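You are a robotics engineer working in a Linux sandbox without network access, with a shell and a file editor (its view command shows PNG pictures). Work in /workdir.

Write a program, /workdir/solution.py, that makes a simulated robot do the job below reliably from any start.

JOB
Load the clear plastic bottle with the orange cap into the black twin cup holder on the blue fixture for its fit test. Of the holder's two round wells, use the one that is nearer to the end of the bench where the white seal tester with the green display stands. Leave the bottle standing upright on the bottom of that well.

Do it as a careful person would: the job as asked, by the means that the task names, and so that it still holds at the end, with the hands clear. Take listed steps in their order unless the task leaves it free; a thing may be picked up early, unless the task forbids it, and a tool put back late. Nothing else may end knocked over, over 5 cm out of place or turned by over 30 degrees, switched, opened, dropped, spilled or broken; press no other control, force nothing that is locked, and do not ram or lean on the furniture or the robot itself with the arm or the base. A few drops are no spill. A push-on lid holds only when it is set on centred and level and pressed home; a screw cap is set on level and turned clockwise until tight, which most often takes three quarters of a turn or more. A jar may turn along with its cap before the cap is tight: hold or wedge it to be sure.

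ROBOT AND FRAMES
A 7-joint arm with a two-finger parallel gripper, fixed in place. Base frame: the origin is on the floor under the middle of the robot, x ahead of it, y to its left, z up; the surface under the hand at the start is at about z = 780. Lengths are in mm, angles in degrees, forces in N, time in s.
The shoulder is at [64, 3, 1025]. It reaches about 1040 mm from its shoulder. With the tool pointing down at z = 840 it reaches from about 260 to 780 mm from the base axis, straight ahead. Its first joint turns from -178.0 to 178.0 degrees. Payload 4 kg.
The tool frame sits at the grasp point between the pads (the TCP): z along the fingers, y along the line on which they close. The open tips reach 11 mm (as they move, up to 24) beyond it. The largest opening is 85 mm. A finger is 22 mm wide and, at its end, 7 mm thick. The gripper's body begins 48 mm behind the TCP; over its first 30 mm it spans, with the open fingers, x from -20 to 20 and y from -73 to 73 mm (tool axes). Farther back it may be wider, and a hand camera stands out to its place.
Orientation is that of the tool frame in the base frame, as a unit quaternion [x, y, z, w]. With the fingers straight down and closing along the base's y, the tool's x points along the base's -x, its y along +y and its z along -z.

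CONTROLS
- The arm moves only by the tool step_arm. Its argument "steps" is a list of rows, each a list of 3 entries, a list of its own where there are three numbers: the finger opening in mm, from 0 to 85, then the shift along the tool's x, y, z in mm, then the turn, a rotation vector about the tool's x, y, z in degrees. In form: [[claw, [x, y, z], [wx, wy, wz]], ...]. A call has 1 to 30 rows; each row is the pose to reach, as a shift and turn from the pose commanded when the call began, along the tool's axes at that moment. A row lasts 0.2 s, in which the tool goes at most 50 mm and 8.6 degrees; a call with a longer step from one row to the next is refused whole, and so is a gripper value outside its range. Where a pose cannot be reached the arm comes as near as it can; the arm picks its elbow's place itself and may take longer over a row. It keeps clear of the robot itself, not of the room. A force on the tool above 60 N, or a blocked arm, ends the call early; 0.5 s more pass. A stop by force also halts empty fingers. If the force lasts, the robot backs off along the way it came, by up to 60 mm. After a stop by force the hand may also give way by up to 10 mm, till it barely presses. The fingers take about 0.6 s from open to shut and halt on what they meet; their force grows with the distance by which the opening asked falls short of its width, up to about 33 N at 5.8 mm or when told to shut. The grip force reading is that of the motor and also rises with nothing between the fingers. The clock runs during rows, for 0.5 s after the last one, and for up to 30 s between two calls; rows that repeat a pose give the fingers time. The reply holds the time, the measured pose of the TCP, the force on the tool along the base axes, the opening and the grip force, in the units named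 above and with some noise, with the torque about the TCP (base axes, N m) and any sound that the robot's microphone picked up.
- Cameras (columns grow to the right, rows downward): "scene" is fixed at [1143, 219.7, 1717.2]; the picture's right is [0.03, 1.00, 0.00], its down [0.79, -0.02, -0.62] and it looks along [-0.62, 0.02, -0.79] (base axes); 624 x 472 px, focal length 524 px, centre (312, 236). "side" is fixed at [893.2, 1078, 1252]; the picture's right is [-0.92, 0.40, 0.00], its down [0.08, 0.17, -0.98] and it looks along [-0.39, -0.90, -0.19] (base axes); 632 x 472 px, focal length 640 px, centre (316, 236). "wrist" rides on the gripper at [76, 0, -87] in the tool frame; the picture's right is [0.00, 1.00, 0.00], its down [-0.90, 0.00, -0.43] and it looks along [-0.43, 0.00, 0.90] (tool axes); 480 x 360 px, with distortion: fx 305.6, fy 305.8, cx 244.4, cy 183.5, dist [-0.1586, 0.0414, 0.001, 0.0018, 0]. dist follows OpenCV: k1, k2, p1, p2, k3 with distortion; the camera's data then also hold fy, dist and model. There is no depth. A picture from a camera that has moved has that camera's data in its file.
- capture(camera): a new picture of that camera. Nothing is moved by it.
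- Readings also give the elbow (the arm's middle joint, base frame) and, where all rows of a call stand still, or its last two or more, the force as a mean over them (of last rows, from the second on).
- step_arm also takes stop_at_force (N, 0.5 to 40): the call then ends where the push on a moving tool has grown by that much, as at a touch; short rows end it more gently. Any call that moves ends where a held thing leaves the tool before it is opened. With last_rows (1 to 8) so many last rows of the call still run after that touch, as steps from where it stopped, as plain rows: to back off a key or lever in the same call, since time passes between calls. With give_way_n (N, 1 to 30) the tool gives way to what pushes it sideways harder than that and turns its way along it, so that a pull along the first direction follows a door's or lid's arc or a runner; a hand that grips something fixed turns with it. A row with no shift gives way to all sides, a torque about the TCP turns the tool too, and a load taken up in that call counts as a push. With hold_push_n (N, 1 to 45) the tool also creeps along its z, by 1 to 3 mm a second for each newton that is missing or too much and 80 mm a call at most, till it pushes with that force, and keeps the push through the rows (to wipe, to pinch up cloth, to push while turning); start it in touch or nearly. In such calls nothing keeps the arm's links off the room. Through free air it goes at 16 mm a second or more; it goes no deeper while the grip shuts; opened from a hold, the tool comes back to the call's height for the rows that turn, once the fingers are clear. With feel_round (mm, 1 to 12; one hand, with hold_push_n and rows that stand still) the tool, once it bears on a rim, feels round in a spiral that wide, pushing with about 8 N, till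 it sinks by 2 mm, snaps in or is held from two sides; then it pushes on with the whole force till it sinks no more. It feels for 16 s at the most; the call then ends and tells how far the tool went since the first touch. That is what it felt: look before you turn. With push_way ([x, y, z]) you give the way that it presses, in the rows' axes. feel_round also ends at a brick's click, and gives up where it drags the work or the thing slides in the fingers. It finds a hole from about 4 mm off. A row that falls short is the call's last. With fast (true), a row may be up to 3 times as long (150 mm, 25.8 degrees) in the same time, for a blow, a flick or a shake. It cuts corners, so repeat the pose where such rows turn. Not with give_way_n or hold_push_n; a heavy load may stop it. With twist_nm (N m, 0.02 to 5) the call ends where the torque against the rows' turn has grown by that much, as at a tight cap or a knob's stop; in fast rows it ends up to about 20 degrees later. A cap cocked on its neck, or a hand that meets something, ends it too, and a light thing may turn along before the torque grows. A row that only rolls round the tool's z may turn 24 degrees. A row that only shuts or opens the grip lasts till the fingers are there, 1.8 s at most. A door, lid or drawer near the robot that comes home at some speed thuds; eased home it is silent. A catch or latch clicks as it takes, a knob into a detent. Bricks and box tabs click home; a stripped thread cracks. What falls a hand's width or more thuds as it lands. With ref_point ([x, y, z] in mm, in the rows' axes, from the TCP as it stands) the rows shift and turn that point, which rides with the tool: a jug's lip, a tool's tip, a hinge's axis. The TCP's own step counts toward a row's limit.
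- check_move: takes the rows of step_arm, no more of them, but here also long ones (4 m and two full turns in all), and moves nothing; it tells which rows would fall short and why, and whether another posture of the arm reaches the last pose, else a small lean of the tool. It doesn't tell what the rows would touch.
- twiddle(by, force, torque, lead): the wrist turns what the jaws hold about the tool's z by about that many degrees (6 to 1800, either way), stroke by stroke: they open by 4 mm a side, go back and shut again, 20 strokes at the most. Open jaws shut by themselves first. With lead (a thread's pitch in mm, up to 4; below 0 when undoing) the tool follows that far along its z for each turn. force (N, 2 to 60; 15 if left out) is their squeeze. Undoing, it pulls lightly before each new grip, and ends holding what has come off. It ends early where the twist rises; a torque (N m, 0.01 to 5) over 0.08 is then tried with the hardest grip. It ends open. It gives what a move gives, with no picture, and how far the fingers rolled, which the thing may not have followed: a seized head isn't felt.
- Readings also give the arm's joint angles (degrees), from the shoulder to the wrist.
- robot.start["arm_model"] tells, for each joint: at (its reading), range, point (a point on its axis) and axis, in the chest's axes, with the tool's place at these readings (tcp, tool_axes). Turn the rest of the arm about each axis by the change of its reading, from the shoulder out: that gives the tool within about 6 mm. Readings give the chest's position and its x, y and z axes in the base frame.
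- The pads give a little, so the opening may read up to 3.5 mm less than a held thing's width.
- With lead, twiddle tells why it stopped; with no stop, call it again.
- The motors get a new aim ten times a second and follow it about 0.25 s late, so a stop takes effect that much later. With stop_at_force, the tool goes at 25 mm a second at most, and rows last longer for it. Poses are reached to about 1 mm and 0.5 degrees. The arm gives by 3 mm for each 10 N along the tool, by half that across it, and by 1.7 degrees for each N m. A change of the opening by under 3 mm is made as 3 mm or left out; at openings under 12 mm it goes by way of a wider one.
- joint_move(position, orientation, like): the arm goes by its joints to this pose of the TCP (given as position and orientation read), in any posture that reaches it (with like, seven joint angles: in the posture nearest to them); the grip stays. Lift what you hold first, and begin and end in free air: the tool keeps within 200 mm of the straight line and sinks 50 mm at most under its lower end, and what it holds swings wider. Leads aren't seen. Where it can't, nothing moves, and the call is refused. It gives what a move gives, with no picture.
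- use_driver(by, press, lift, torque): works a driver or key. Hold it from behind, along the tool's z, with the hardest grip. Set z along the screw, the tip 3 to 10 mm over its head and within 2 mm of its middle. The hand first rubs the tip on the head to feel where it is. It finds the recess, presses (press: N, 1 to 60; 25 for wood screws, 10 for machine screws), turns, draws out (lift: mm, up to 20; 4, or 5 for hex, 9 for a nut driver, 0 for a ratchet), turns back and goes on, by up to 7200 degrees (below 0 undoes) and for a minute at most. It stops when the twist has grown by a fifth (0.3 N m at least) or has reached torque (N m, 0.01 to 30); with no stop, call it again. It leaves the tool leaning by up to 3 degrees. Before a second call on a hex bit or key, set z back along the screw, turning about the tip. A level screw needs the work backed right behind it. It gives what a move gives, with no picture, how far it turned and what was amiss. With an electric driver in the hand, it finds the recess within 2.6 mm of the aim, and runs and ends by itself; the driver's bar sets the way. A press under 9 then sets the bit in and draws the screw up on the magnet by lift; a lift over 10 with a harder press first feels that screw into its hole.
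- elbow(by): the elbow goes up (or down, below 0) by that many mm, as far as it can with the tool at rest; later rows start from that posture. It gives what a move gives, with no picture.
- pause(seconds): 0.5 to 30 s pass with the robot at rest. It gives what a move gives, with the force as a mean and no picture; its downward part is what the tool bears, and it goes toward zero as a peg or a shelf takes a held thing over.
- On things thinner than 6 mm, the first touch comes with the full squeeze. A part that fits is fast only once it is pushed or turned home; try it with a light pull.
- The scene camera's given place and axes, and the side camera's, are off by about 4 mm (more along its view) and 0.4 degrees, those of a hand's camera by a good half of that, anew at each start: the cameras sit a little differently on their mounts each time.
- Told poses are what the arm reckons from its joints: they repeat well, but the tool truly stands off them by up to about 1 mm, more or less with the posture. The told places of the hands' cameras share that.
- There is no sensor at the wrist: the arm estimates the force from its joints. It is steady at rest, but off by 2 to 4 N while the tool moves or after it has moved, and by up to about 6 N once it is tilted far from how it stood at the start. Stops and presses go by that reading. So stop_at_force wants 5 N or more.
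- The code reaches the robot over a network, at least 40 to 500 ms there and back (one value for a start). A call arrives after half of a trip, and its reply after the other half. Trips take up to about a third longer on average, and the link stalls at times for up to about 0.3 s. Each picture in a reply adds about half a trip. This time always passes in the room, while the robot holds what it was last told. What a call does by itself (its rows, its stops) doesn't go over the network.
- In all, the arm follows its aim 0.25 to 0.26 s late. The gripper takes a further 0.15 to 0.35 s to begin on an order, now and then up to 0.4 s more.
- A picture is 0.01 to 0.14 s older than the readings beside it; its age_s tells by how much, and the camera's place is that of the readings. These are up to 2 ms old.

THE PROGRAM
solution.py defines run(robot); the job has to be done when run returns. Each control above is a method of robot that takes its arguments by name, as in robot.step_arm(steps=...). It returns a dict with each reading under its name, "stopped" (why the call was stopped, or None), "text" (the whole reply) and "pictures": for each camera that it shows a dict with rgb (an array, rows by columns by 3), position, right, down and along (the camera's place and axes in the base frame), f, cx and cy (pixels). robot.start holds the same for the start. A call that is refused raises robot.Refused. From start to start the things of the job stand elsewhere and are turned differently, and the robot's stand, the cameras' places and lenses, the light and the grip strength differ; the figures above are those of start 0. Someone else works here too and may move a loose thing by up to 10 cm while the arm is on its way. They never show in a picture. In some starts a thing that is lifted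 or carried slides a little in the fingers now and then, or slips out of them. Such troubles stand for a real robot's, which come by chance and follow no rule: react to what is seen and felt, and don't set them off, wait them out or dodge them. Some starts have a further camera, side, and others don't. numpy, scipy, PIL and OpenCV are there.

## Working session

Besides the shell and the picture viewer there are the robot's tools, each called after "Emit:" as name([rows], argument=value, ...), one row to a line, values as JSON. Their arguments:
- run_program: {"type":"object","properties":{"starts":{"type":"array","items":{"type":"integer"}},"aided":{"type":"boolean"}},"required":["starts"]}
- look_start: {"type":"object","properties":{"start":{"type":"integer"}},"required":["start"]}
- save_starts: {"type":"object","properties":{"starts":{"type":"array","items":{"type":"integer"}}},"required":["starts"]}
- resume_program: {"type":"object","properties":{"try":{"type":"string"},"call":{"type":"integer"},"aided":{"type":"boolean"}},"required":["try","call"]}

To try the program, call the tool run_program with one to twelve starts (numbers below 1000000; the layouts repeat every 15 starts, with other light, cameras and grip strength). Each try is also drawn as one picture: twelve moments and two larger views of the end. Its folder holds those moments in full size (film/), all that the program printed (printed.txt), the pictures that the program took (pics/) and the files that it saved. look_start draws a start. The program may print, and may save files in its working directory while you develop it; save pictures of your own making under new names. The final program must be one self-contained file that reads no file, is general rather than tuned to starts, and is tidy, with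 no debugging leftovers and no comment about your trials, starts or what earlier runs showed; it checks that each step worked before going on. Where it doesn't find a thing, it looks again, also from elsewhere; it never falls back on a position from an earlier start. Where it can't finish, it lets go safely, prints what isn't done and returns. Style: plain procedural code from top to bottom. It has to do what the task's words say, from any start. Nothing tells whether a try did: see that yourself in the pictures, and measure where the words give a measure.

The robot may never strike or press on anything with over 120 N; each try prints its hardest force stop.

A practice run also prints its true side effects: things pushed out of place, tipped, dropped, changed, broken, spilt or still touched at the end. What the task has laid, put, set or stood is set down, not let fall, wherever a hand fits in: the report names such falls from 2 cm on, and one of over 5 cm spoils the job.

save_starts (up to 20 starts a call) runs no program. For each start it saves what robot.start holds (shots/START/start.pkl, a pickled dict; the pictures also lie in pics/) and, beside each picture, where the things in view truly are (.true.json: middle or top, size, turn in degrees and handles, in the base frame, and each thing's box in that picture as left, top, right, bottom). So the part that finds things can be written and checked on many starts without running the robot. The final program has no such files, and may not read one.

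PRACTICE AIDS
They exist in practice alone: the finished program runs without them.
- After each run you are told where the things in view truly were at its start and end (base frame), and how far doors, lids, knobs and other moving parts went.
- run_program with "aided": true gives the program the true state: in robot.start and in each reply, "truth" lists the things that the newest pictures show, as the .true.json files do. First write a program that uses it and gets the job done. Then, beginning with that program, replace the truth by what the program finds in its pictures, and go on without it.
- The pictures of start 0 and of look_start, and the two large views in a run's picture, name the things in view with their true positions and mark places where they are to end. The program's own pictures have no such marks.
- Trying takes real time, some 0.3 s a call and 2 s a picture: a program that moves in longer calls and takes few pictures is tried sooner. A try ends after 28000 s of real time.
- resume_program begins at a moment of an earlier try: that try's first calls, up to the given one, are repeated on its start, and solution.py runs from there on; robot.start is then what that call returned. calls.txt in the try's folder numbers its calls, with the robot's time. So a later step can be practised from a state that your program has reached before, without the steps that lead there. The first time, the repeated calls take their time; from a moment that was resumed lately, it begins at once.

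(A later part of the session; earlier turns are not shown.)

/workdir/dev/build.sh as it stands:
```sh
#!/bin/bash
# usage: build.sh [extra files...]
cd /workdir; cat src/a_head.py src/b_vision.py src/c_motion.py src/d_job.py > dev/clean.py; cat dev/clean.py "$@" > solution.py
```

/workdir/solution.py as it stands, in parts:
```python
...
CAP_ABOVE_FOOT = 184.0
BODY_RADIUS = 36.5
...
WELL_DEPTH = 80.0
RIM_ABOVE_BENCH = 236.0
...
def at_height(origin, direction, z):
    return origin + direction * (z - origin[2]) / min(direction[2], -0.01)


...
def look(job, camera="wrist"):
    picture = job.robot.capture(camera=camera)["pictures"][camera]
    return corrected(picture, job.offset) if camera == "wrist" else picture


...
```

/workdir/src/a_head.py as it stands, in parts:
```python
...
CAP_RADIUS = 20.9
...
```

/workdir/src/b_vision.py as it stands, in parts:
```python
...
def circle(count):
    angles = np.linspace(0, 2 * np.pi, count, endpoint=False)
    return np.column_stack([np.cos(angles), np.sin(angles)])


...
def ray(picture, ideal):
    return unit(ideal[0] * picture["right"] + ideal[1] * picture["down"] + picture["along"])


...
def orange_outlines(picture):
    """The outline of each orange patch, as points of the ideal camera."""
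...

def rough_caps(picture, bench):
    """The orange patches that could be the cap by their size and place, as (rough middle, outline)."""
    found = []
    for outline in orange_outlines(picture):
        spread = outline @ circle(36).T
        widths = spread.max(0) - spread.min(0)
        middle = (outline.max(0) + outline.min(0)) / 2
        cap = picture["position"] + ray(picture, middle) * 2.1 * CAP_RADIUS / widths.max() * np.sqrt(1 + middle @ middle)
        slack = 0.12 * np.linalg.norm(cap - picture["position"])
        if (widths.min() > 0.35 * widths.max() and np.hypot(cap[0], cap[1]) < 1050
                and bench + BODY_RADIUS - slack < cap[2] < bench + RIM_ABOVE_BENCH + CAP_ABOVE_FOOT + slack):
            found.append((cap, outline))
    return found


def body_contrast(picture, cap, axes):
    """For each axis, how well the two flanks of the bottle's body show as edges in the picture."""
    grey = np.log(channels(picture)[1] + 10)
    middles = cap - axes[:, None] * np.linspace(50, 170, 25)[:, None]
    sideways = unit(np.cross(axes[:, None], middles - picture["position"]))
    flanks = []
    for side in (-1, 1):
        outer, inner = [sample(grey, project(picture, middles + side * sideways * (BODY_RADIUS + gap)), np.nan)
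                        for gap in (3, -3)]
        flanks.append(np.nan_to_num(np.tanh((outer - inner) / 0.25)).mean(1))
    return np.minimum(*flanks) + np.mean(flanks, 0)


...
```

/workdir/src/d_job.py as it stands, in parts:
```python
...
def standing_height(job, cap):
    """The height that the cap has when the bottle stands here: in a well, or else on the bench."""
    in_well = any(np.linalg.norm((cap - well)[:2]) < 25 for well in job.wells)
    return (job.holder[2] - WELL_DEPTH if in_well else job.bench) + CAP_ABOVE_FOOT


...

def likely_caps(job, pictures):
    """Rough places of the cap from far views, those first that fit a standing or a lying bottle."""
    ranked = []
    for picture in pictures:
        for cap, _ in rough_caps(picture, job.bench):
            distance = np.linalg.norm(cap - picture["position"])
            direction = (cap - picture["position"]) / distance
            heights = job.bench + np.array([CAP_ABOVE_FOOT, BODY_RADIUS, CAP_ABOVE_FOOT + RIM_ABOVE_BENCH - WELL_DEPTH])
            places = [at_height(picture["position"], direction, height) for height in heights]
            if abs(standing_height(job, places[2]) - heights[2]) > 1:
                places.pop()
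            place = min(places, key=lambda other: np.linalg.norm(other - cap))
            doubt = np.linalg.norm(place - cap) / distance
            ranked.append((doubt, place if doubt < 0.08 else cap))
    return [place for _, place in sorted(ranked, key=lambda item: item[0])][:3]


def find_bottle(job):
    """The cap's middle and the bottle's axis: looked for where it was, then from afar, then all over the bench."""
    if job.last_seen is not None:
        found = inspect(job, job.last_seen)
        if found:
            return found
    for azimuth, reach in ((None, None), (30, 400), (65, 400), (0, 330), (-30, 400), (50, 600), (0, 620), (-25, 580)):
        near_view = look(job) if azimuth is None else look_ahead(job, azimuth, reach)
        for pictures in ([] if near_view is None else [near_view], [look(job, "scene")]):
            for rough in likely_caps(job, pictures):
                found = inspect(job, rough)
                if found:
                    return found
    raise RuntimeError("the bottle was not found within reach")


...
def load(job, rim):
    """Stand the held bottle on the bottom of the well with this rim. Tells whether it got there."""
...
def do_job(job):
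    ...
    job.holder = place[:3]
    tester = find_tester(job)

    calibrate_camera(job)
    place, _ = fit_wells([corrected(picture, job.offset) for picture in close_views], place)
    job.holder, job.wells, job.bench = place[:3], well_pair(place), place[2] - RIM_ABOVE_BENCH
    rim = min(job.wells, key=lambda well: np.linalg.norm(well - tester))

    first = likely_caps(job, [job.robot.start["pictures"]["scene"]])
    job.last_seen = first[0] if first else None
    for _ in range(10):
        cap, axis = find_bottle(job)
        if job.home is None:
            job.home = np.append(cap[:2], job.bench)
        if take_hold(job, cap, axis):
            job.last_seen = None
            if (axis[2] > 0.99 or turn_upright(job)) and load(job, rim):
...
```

View /workdir/runs/007_start0/film.png

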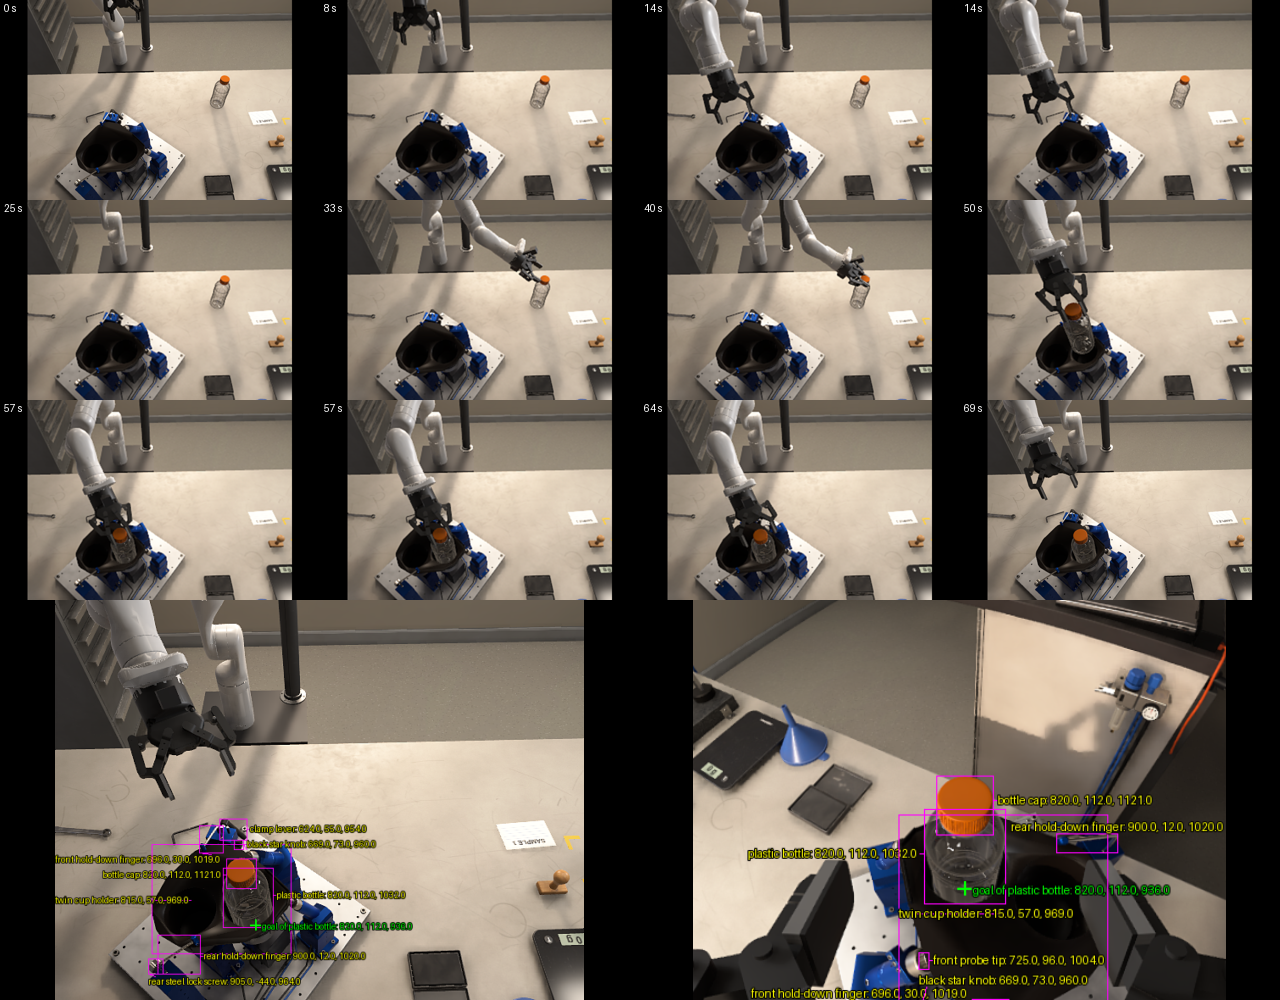

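```bash
cd /workdir && cut -c1-260 runs/007_start0/trace.txt; echo; cut -c1-260 runs/007_start3/trace.txt
```

```text
 rough_holder() -> [800.0, 60.0, 1016.0]
 travel([538.4, 38.8, 1260.0],[0.7, 0.06, -0.71]) -> True @7.9 [538.6, 39.0, 1260.2] w85.2 F[-1.8, 0.6, 0.1] q[6, -7, 1, 90, 0, 51, 0]  
 look() -> pic #0
 rough_holder() -> [800.0, 60.0, 1016.0]
 fit_wells() -> ([828.7, 63.1, 1011.0, 97.4],0.72)
 glide([733.4, 55.0, 1188.5],[0.7, 0.06, -0.71]) -> True @11.8 [733.0, 54.4, 1187.4] w85.2 F[-1.3, 0.1, -0.9] q[6, 20, 2, 72, -1, 43, 1]  
 look() -> pic #1
 glide([756.0, 32.4, 1141.4],[0.65, 0.27, -0.71]) -> True @14.3 [756.0, 32.3, 1141.9] w85.2 F[-1.1, 0.9, 1.3] q[-15, 27, -14, 71, -19, 43, 36]  
 look() -> pic #2
 glide([751.8, 81.0, 1141.4],[0.69, -0.16, -0.71]) -> True @17.6 [751.7, 81.8, 1140.6] w85.2 F[0.1, 0.0, -1.9] q[32, 27, 29, 73, 6, 41, -28]  
 look() -> pic #3
 fit_wells() -> ([825.3, 62.0, 1014.2, 97.4],0.75)
view_holder() -> ([825.3, 62.0, 1014.2, 97.4],(pic,pic,pic))
 travel([429.7, 306.2, 1400.0],[0.31, 0.94, -0.14]) -> True @25.4 [429.2, 306.0, 1400.1] w85.2 F[-0.3, 0.8, -4.4] q[4, -5, 1, 96, -81, 69, 87]  
 look() -> pic #4
 see_display() -> [739.3, 1312.0, 830.0]
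find_tester() -> [739.3, 1312.0, 830.0]
camera_offset() -> ([-0.5, -1.8, -1.5],0.70)
fit_wells() -> ([826.3, 62.6, 1016.5, 97.4],0.74)
likely_caps((pic)) -> ([443.4, 541.1, 964.5])
  grip_axes([443.4, 541.1, 964.5],[0.0, 0.0, 1.0]) -> [0.23, 0.84, -0.5]
  travel([396.7, 369.4, 1168.8],[0.23, 0.84, -0.5]) -> True @29.2 [396.6, 369.6, 1168.2] w85.2 F[-1.4, 0.4, 0.6] q[12, 0, -10, 113, -70, 47, 95]  
  look() -> pic #5
  fit_cap() -> ([456.6, 547.5, 957.4],0.13)
 inspect([443.4, 541.1, 964.5]) -> ([456.6, 547.5, 957.4],[0.0, 0.0, 1.0])
find_bottle() -> ([456.6, 547.5, 957.4],[0.0, 0.0, 1.0])
 grip_axes([456.6, 547.5, 957.4],[0.0, 0.0, 1.0]) -> [0.24, 0.83, -0.5]
 glide([445.9, 510.0, 1001.9],[0.24, 0.83, -0.5],100) -> True @33.4 [446.8, 509.3, 1002.2] w85.2 F[-3.2, 0.1, -1.0] q[28, 29, -15, 111, -114, 27, 142]  
  look() -> pic #6
  fit_cap() -> ([456.6, 543.8, 962.3],0.09)
 measure_cap([456.6, 547.5, 957.4],[0.0, 0.0, 1.0],130) -> [456.6, 543.8, 962.3]
 glide([456.6, 543.8, 963.3],[0.24, 0.83, -0.5],100) -> True @37.4 [457.2, 543.6, 963.5] w85.2 F[-0.2, 0.8, -1.0] q[34, 36, -10, 108, -124, 28, 150]  
  look() -> pic #7
  fit_cap() -> ([456.5, 543.5, 962.7],0.11)
 measure_cap([456.6, 543.8, 962.3],[0.0, 0.0, 1.0],130) -> [456.5, 543.5, 962.7]
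 set_grip(0.00) -> None @40.5 [457.0, 543.6, 963.8] w40.8 F[-0.2, 0.8, -1.2] q[34, 36, -10, 108, -124, 28, 150]  
take_hold([456.6, 547.5, 957.4],[0.0, 0.0, 1.0]) -> True
 grip_axes([819.9, 111.7, 1120.5],[0.0, 0.0, 1.0],(135.00)) -> [0.76, 0.41, -0.5]
  glide([457.0, 543.6, 1255.5],[0.24, 0.83, -0.5]) -> True @44.3 [457.1, 543.4, 1255.5] w40.8 F[0.9, 0.0, -3.3] q[44, 16, 3, 77, -47, 41, 56]  
  glide([820.1, 111.8, 1256.6],[0.76, 0.41, -0.5],130.00) -> True @50.0 [820.8, 112.4, 1254.9] w40.8 F[-1.3, 1.2, -1.3] q[10, 30, 23, 57, -56, 50, 54]  
    look() -> pic #8
   measure_cap([820.6, 112.3, 1253.8],[0.0, 0.0, 1.0],20) -> None
  check_hold() -> True inhand [-1.1, -0.0, 0.4]
 carry_over([819.9, 111.7, 936.5],[0.76, 0.41, -0.5]) -> True
 glide([820.1, 111.8, 1216.6],[0.76, 0.41, -0.5],50) -> True @52.7 [819.2, 111.7, 1217.1] w40.8 F[-0.8, 1.5, -0.6] q[9, 30, 21, 63, -58, 46, 58]  
  glide([820.1, 111.8, 1128.6],[0.76, 0.41, -0.5],25) -> True @57.4 [820.7, 111.8, 1128.3] w40.8 F[0.1, -0.5, 1.8] q[6, 33, 13, 76, -70, 35, 78]  
  glide([820.1, 111.8, 1113.6],[0.76, 0.41, -0.5],8) -> True @60.5 [819.9, 111.5, 1119.5] w40.8 F[0.8, 1.5, 4.5] q[5, 33, 12, 77, -72, 34, 81]  
    look() -> pic #9
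    fit_cap() -> ([820.3, 111.2, 1118.7],0.21)
   measure_cap([819.7, 111.4, 1118.4],[0.0, 0.0, 1.0],20) -> [820.3, 111.2, 1118.7]
  check_hold() -> True inhand [-0.63, 0.0, 0.56]
 lower_onto([819.9, 111.7, 936.5],[0.76, 0.41, -0.5]) -> True
load([819.9, 111.7, 1016.5]) -> True
set_grip(85.00) -> None @63.6 [819.8, 111.3, 1119.4] w85.2 F[1.0, 1.2, -0.5] q[5, 33, 12, 78, -72, 34, 81]  
glide([766.2, 82.6, 1184.0],[0.77, 0.41, -0.49],70) -> True @66.2 [766.7, 82.5, 1179.2] w85.2 F[-1.0, 0.6, -3.2] q[4, 24, 15, 81, -65, 39, 75]  
 glide([722.7, 59.5, 1225.7],[0.76, 0.41, -0.5]) -> True @67.9 [722.1, 59.2, 1224.8] w85.2 F[-2.6, 1.5, -2.8] q[3, 17, 17, 83, -60, 45, 70]  
  look() -> pic #10
  fit_cap() -> ([819.2, 111.8, 1120.4],0.14)
 measure_cap([819.9, 111.7, 1120.5],[0.0, 0.0, 1.0],60) -> [819.2, 111.8, 1120.4]
stands_in([819.9, 111.7, 1016.5]) -> True

 rough_holder() -> [850.0, -30.0, 1016.0]
 travel([539.8, -18.2, 1260.0],[0.71, -0.03, -0.71]) -> True @7.7 [539.8, -18.2, 1259.7] w85.1 F[1.7, 0.8, -0.9] q[-2, -7, 0, 90, 0, 52, 0]  
 look() -> pic #0
 rough_holder() -> [860.0, -50.0, 1016.0]
 fit_wells() -> ([879.6, -38.3, 1014.4, 97.1],0.73)
 glide([783.6, -33.8, 1191.6],[0.71, -0.03, -0.71]) -> True @10.9 [783.8, -34.3, 1192.0] w85.1 F[0.5, 2.0, 0.6] q[-2, 27, 1, 61, -1, 47, 1]  
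 look() -> pic #1
 glide([803.0, -59.3, 1144.4],[0.68, 0.19, -0.71]) -> True @12.7 [802.8, -58.5, 1144.4] w85.1 F[1.6, -0.4, -0.4] q[-20, 34, -14, 59, -14, 48, 32]  
 look() -> pic #2
 glide([805.3, -10.2, 1144.4],[0.66, -0.25, -0.71]) -> True @15.1 [805.3, -10.6, 1144.2] w85.1 F[1.6, 1.4, 0.0] q[17, 34, 20, 60, 9, 47, -29]  
 look() -> pic #3
 fit_wells() -> ([876.4, -37.7, 1017.6, 97.2],0.72)
view_holder() -> ([876.4, -37.7, 1017.6, 97.2],(pic,pic,pic))
 travel([465.6, 256.9, 1400.0],[0.31, 0.94, -0.14]) -> True @22.4 [465.6, 257.1, 1400.1] w85.1 F[-0.8, 1.8, 0.1] q[-6, 0, 0, 90, -82, 79, 88]  
 look() -> pic #4
 see_display() -> [794.4, 1226.9, 830.0]
find_tester() -> [794.4, 1226.9, 830.0]
camera_offset() -> ([-0.3, 0.88, -0.07],0.76)
fit_wells() -> ([875.7, -37.4, 1017.2, 97.2],0.72)
likely_caps((pic)) -> ([443.6, 102.2, 965.2])
  grip_axes([443.6, 102.2, 965.2],[0.0, 0.0, 1.0]) -> [0.23, 0.84, -0.5]
  travel([397.0, -70.1, 1169.1],[0.23, 0.84, -0.5]) -> True @26.2 [396.9, -70.4, 1169.4] w85.1 F[-1.2, 1.6, -1.1] q[-51, 17, 0, 92, -48, 108, 126]  
  look() -> pic #5
  fit_cap() -> ([443.9, 101.2, 959.6],0.11)
 inspect([443.6, 102.2, 965.2]) -> ([443.9, 101.2, 959.6],[0.0, 0.0, 1.0])
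find_bottle() -> ([443.9, 101.2, 959.6],[0.0, 0.0, 1.0])
 grip_axes([443.9, 101.2, 959.6],[0.0, 0.0, 1.0]) -> [0.23, 0.84, -0.5]
 glide([433.6, 63.6, 1004.1],[0.23, 0.84, -0.5],100) -> True @29.5 [433.0, 64.6, 1004.2] w85.1 F[0.0, 0.2, 0.7] q[-38, 24, -7, 119, -57, 74, 142]  
  look() -> pic #6
  fit_cap() -> ([443.8, 98.8, 963.1],0.06)
 measure_cap([443.9, 101.2, 959.6],[0.0, 0.0, 1.0],130) -> [443.8, 98.8, 963.1]
 glide([443.8, 98.8, 964.1],[0.23, 0.84, -0.5],100) -> True @32.4 [444.5, 98.6, 964.0] w85.1 F[0.4, 2.1, 0.1] q[-34, 29, -9, 122, -63, 66, 148]  
  look() -> pic #7
  fit_cap() -> ([443.7, 98.0, 963.2],0.06)
 measure_cap([443.8, 98.8, 963.1],[0.0, 0.0, 1.0],130) -> [443.7, 98.0, 963.2]
 set_grip(0.00) -> None @34.8 [444.4, 98.4, 964.1] w41.2 F[0.3, 2.0, 0.1] q[-34, 29, -9, 122, -63, 66, 148]  
take_hold([443.9, 101.2, 959.6],[0.0, 0.0, 1.0]) -> True
 grip_axes([869.5, 11.7, 1121.2],[0.0, 0.0, 1.0],(135.00)) -> [0.85, 0.16, -0.5]
  glide([444.4, 98.4, 1256.2],[0.22, 0.84, -0.5]) -> True @38.0 [443.6, 97.3, 1256.2] w41.2 F[0.5, 1.7, 0.7] q[-35, 6, -8, 91, -58, 97, 101]  
  glide([870.0, 11.8, 1257.1],[0.85, 0.16, -0.5],130.00) -> True @42.1 [870.2, 12.7, 1255.3] w41.2 F[0.8, 1.2, 0.1] q[1, 34, 12, 49, -32, 42, 29]  
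    look() -> pic #8
   measure_cap([869.6, 12.6, 1254.4],[0.0, 0.0, 1.0],20) -> None
  check_hold() -> True inhand [-1.1, -0.0, -0.0]
 carry_over([869.5, 11.7, 937.2],[0.85, 0.16, -0.5]) -> True
 glide([870.0, 11.8, 1217.1],[0.85, 0.16, -0.5],50) -> True @43.9 [870.2, 10.9, 1218.2] w41.2 F[1.8, 1.1, 0.9] q[0, 34, 9, 57, -33, 34, 33]  
 glide([870.0, 11.8, 1217.1],[0.85, 0.16, -0.5],50) -> True @44.8 [869.8, 12.3, 1217.1] w41.2 F[1.9, 1.4, 0.8] q[0, 34, 8, 57, -34, 34, 34]  
  glide([870.0, 11.8, 1129.1],[0.85, 0.16, -0.5],25) -> True @49.4 [870.3, 11.6, 1129.1] w41.2 F[2.6, 1.1, 1.5] q[-4, 36, 0, 69, -38, 20, 44]  
  glide([870.0, 11.8, 1114.1],[0.85, 0.16, -0.5],8) -> False @52.4 [869.0, 11.5, 1120.8] w41.2 F[2.9, -0.5, 0.6] q[-6, 36, -3, 71, -39, 18, 47] stopped in row 11: the force on the tool changed by as much as was asked; the commanded po 
    look() -> pic #9
    fit_cap() -> ([869.0, 11.4, 1119.4],0.17)
   measure_cap([868.4, 11.4, 1119.9],[0.0, 0.0, 1.0],20) -> [869.0, 11.4, 1119.4]
  check_hold() -> True inhand [-1.2, 0.0, 0.7]
 lower_onto([869.5, 11.7, 937.2],[0.85, 0.16, -0.5]) -> True
load([869.5, 11.7, 1017.2]) -> True
set_grip(85.00) -> None @54.1 [869.5, 12.5, 1120.1] w85.1 F[3.2, -0.3, -0.5] q[-6, 36, -3, 71, -39, 18, 46]  
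glide([809.9, 1.1, 1185.1],[0.85, 0.16, -0.5],70) -> True @56.3 [809.8, 0.6, 1185.5] w85.1 F[1.9, 1.8, -0.1] q[-7, 26, -1, 76, -37, 24, 44]  
 glide([761.0, -9.0, 1226.2],[0.85, 0.16, -0.5]) -> True @57.6 [760.8, -9.4, 1225.8] w85.1 F[1.6, 1.6, 1.3] q[-8, 18, 0, 80, -36, 28, 42]  
  look() -> pic #10
  fit_cap() -> ([868.4, 11.9, 1121.5],0.07)
 measure_cap([869.5, 11.7, 1121.2],[0.0, 0.0, 1.0],60) -> [868.4, 11.9, 1121.5]
stands_in([869.5, 11.7, 1017.2]) -> True
```

```bash
cd /workdir && cat dev/mont.py && cat > dev/looks.py <<'E'
import sys,pickle,numpy as np,cv2
def looks(run): return pickle.load(open(f'{run}/looks.pkl','rb'))
if __name__=='__main__':
    run=sys.argv[1]; L=looks(run)
    idx=[int(a) for a in sys.argv[2].split(',')] if len(sys.argv)>2 and sys.argv[2]!='all' else range(len(L))
    cols=int(sys.argv[3]) if len(sys.argv)>3 else 4; sc=float(sys.argv[4]) if len(sys.argv)>4 else 0.7
    ims=[]
    for i in idx:
        im=cv2.resize(np.ascontiguousarray(L[i][1]['rgb']),(int(480*sc),int(360*sc)),interpolation=cv2.INTER_AREA)
        cv2.putText(im,str(i),(3,16),0,0.6,(255,255,0),2); ims.append(im)
    while len(ims)%cols: ims.append(np.zeros_like(ims[0]))
    M=np.vstack([np.hstack(ims[i:i+cols]) for i in range(0,len(ims),cols)])
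    cv2.imwrite('/tmp/looks.png',M[...,::-1])
E
python3 dev/looks.py runs/007_start0
```

```text
import sys
from PIL import Image
import numpy as np
def mont(files,out,cols=4,scale=1,gamma=1):
    ims=[Image.open(f).convert('RGB') if isinstance(f,str) else Image.fromarray(f) for f in files]
    w=int(max(i.width for i in ims)*scale);h=int(max(i.height for i in ims)*scale)
    W=Image.new('RGB',(w*cols,h*((len(ims)+cols-1)//cols)))
    for k,i in enumerate(ims):
        i=i.point(lambda v:int(255*(v/255)**gamma))
        W.paste(i.resize((int(i.width*scale),int(i.height*scale)),Image.LANCZOS),((k%cols)*w,(k//cols)*h))
    W.save(out)
if __name__=='__main__':
    mont(sys.argv[5:],sys.argv[1],int(sys.argv[2]),float(sys.argv[3]),float(sys.argv[4]))
```

View /tmp/looks.png

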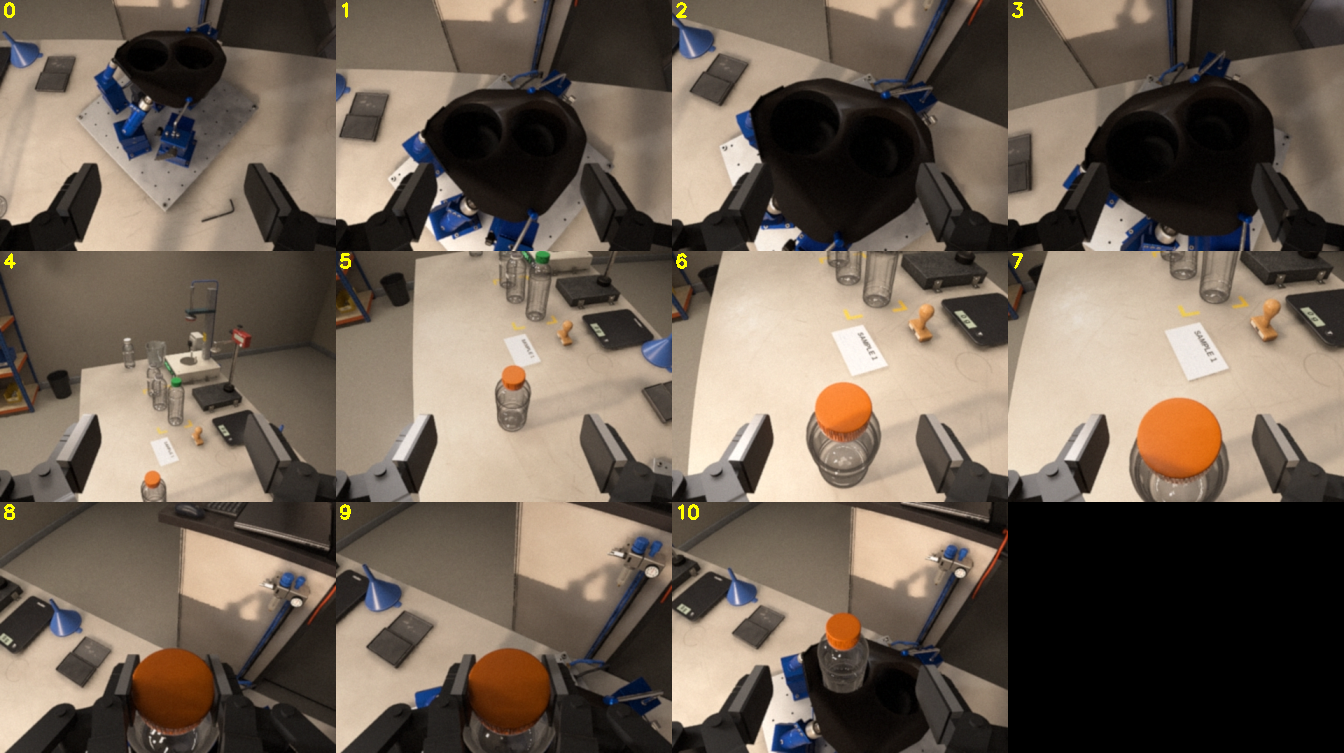

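```bash
cd /workdir && python3 - <<'E'
import re
p='src/b_vision.py'; s=open(p).read()
old=s[s.index('def rough_caps'):s.index('def body_contrast')]
new='''def rough_caps(picture):
    """The roundish orange patches, as (the cap's middle going by the patch's size, outline)."""
    found = []
    for outline in orange_outlines(picture):
        spread = outline @ circle(36).T
        widths = spread.max(0) - spread.min(0)
        middle = (outline.max(0) + outline.min(0)) / 2
        distance = 2.1 * CAP_RADIUS / widths.max() * np.sqrt(1 + middle @ middle)
        if widths.min() > 0.35 * widths.max():
            found.append((picture["position"] + ray(picture, middle) * distance, outline))
    return found


'''
s=s.replace(old,new); open(p,'w').write(s)
p='src/d_job.py'; s=open(p).read()
print('rough_caps' in s)
p='src/c_motion.py'; s=open(p).read()
print('rough_caps' in s)
E
grep -n "rough_caps" src/*.py; wc -l src/*.py
```

```text
True
False
src/b_vision.py:263:def rough_caps(picture):
src/d_job.py:69:    found = [item for item in rough_caps(picture, job.bench) if np.linalg.norm(item[0] - near) < within]
src/d_job.py:118:        for cap, _ in rough_caps(picture, job.bench):
   40 src/a_head.py
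  301 src/b_vision.py
  173 src/c_motion.py
  338 src/d_job.py
  852 total
```

```bash
cd /workdir && python3 - <<'E'
p='src/d_job.py'; s=open(p).read()
s=s.replace("rough_caps(picture, job.bench) if np","rough_caps(picture) if np")
old=s[s.index('def likely_caps'):s.index('def find_bottle')]
new='''def likely_caps(job, picture):
    """Rough places of the cap from a far view, those first that fit a standing or a lying bottle."""
    lying, standing, loaded = job.bench + np.array([BODY_RADIUS, CAP_ABOVE_FOOT,
                                                    RIM_ABOVE_BENCH - WELL_DEPTH + CAP_ABOVE_FOOT])
    ranked = []
    for cap, _ in rough_caps(picture):
        origin, distance = picture["position"], np.linalg.norm(cap - picture["position"])
        if np.hypot(cap[0], cap[1]) > 1050 or not lying - 0.12 * distance < cap[2] < loaded + 0.12 * distance:
            continue
        places = [at_height(origin, (cap - origin) / distance, height) for height in (lying, standing, loaded)]
        if standing_height(job, places[2]) < loaded - 1:
            places.pop()
        place = min(places, key=lambda other: np.linalg.norm(other - cap))
        doubt = np.linalg.norm(place - cap) / distance
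        ranked.append((doubt, place if doubt < 0.08 else cap))
    return [place for _, place in sorted(ranked, key=lambda item: item[0])][:3]


'''
s=s.replace(old,new)
s=s.replace('''        for pictures in ([] if near_view is None else [near_view], [look(job, "scene")]):
            for rough in likely_caps(job, pictures):
''','''        for picture in filter(None, (near_view, look(job, "scene"))):
            for rough in likely_caps(job, picture):
''')
s=s.replace('likely_caps(job, [job.robot.start["pictures"]["scene"]])','likely_caps(job, job.robot.start["pictures"]["scene"])')
open(p,'w').write(s)
E
dev/build.sh dev/trace.py; python3 -c "import ast;ast.parse(open('solution.py').read())"
```

```text
(no output)
```

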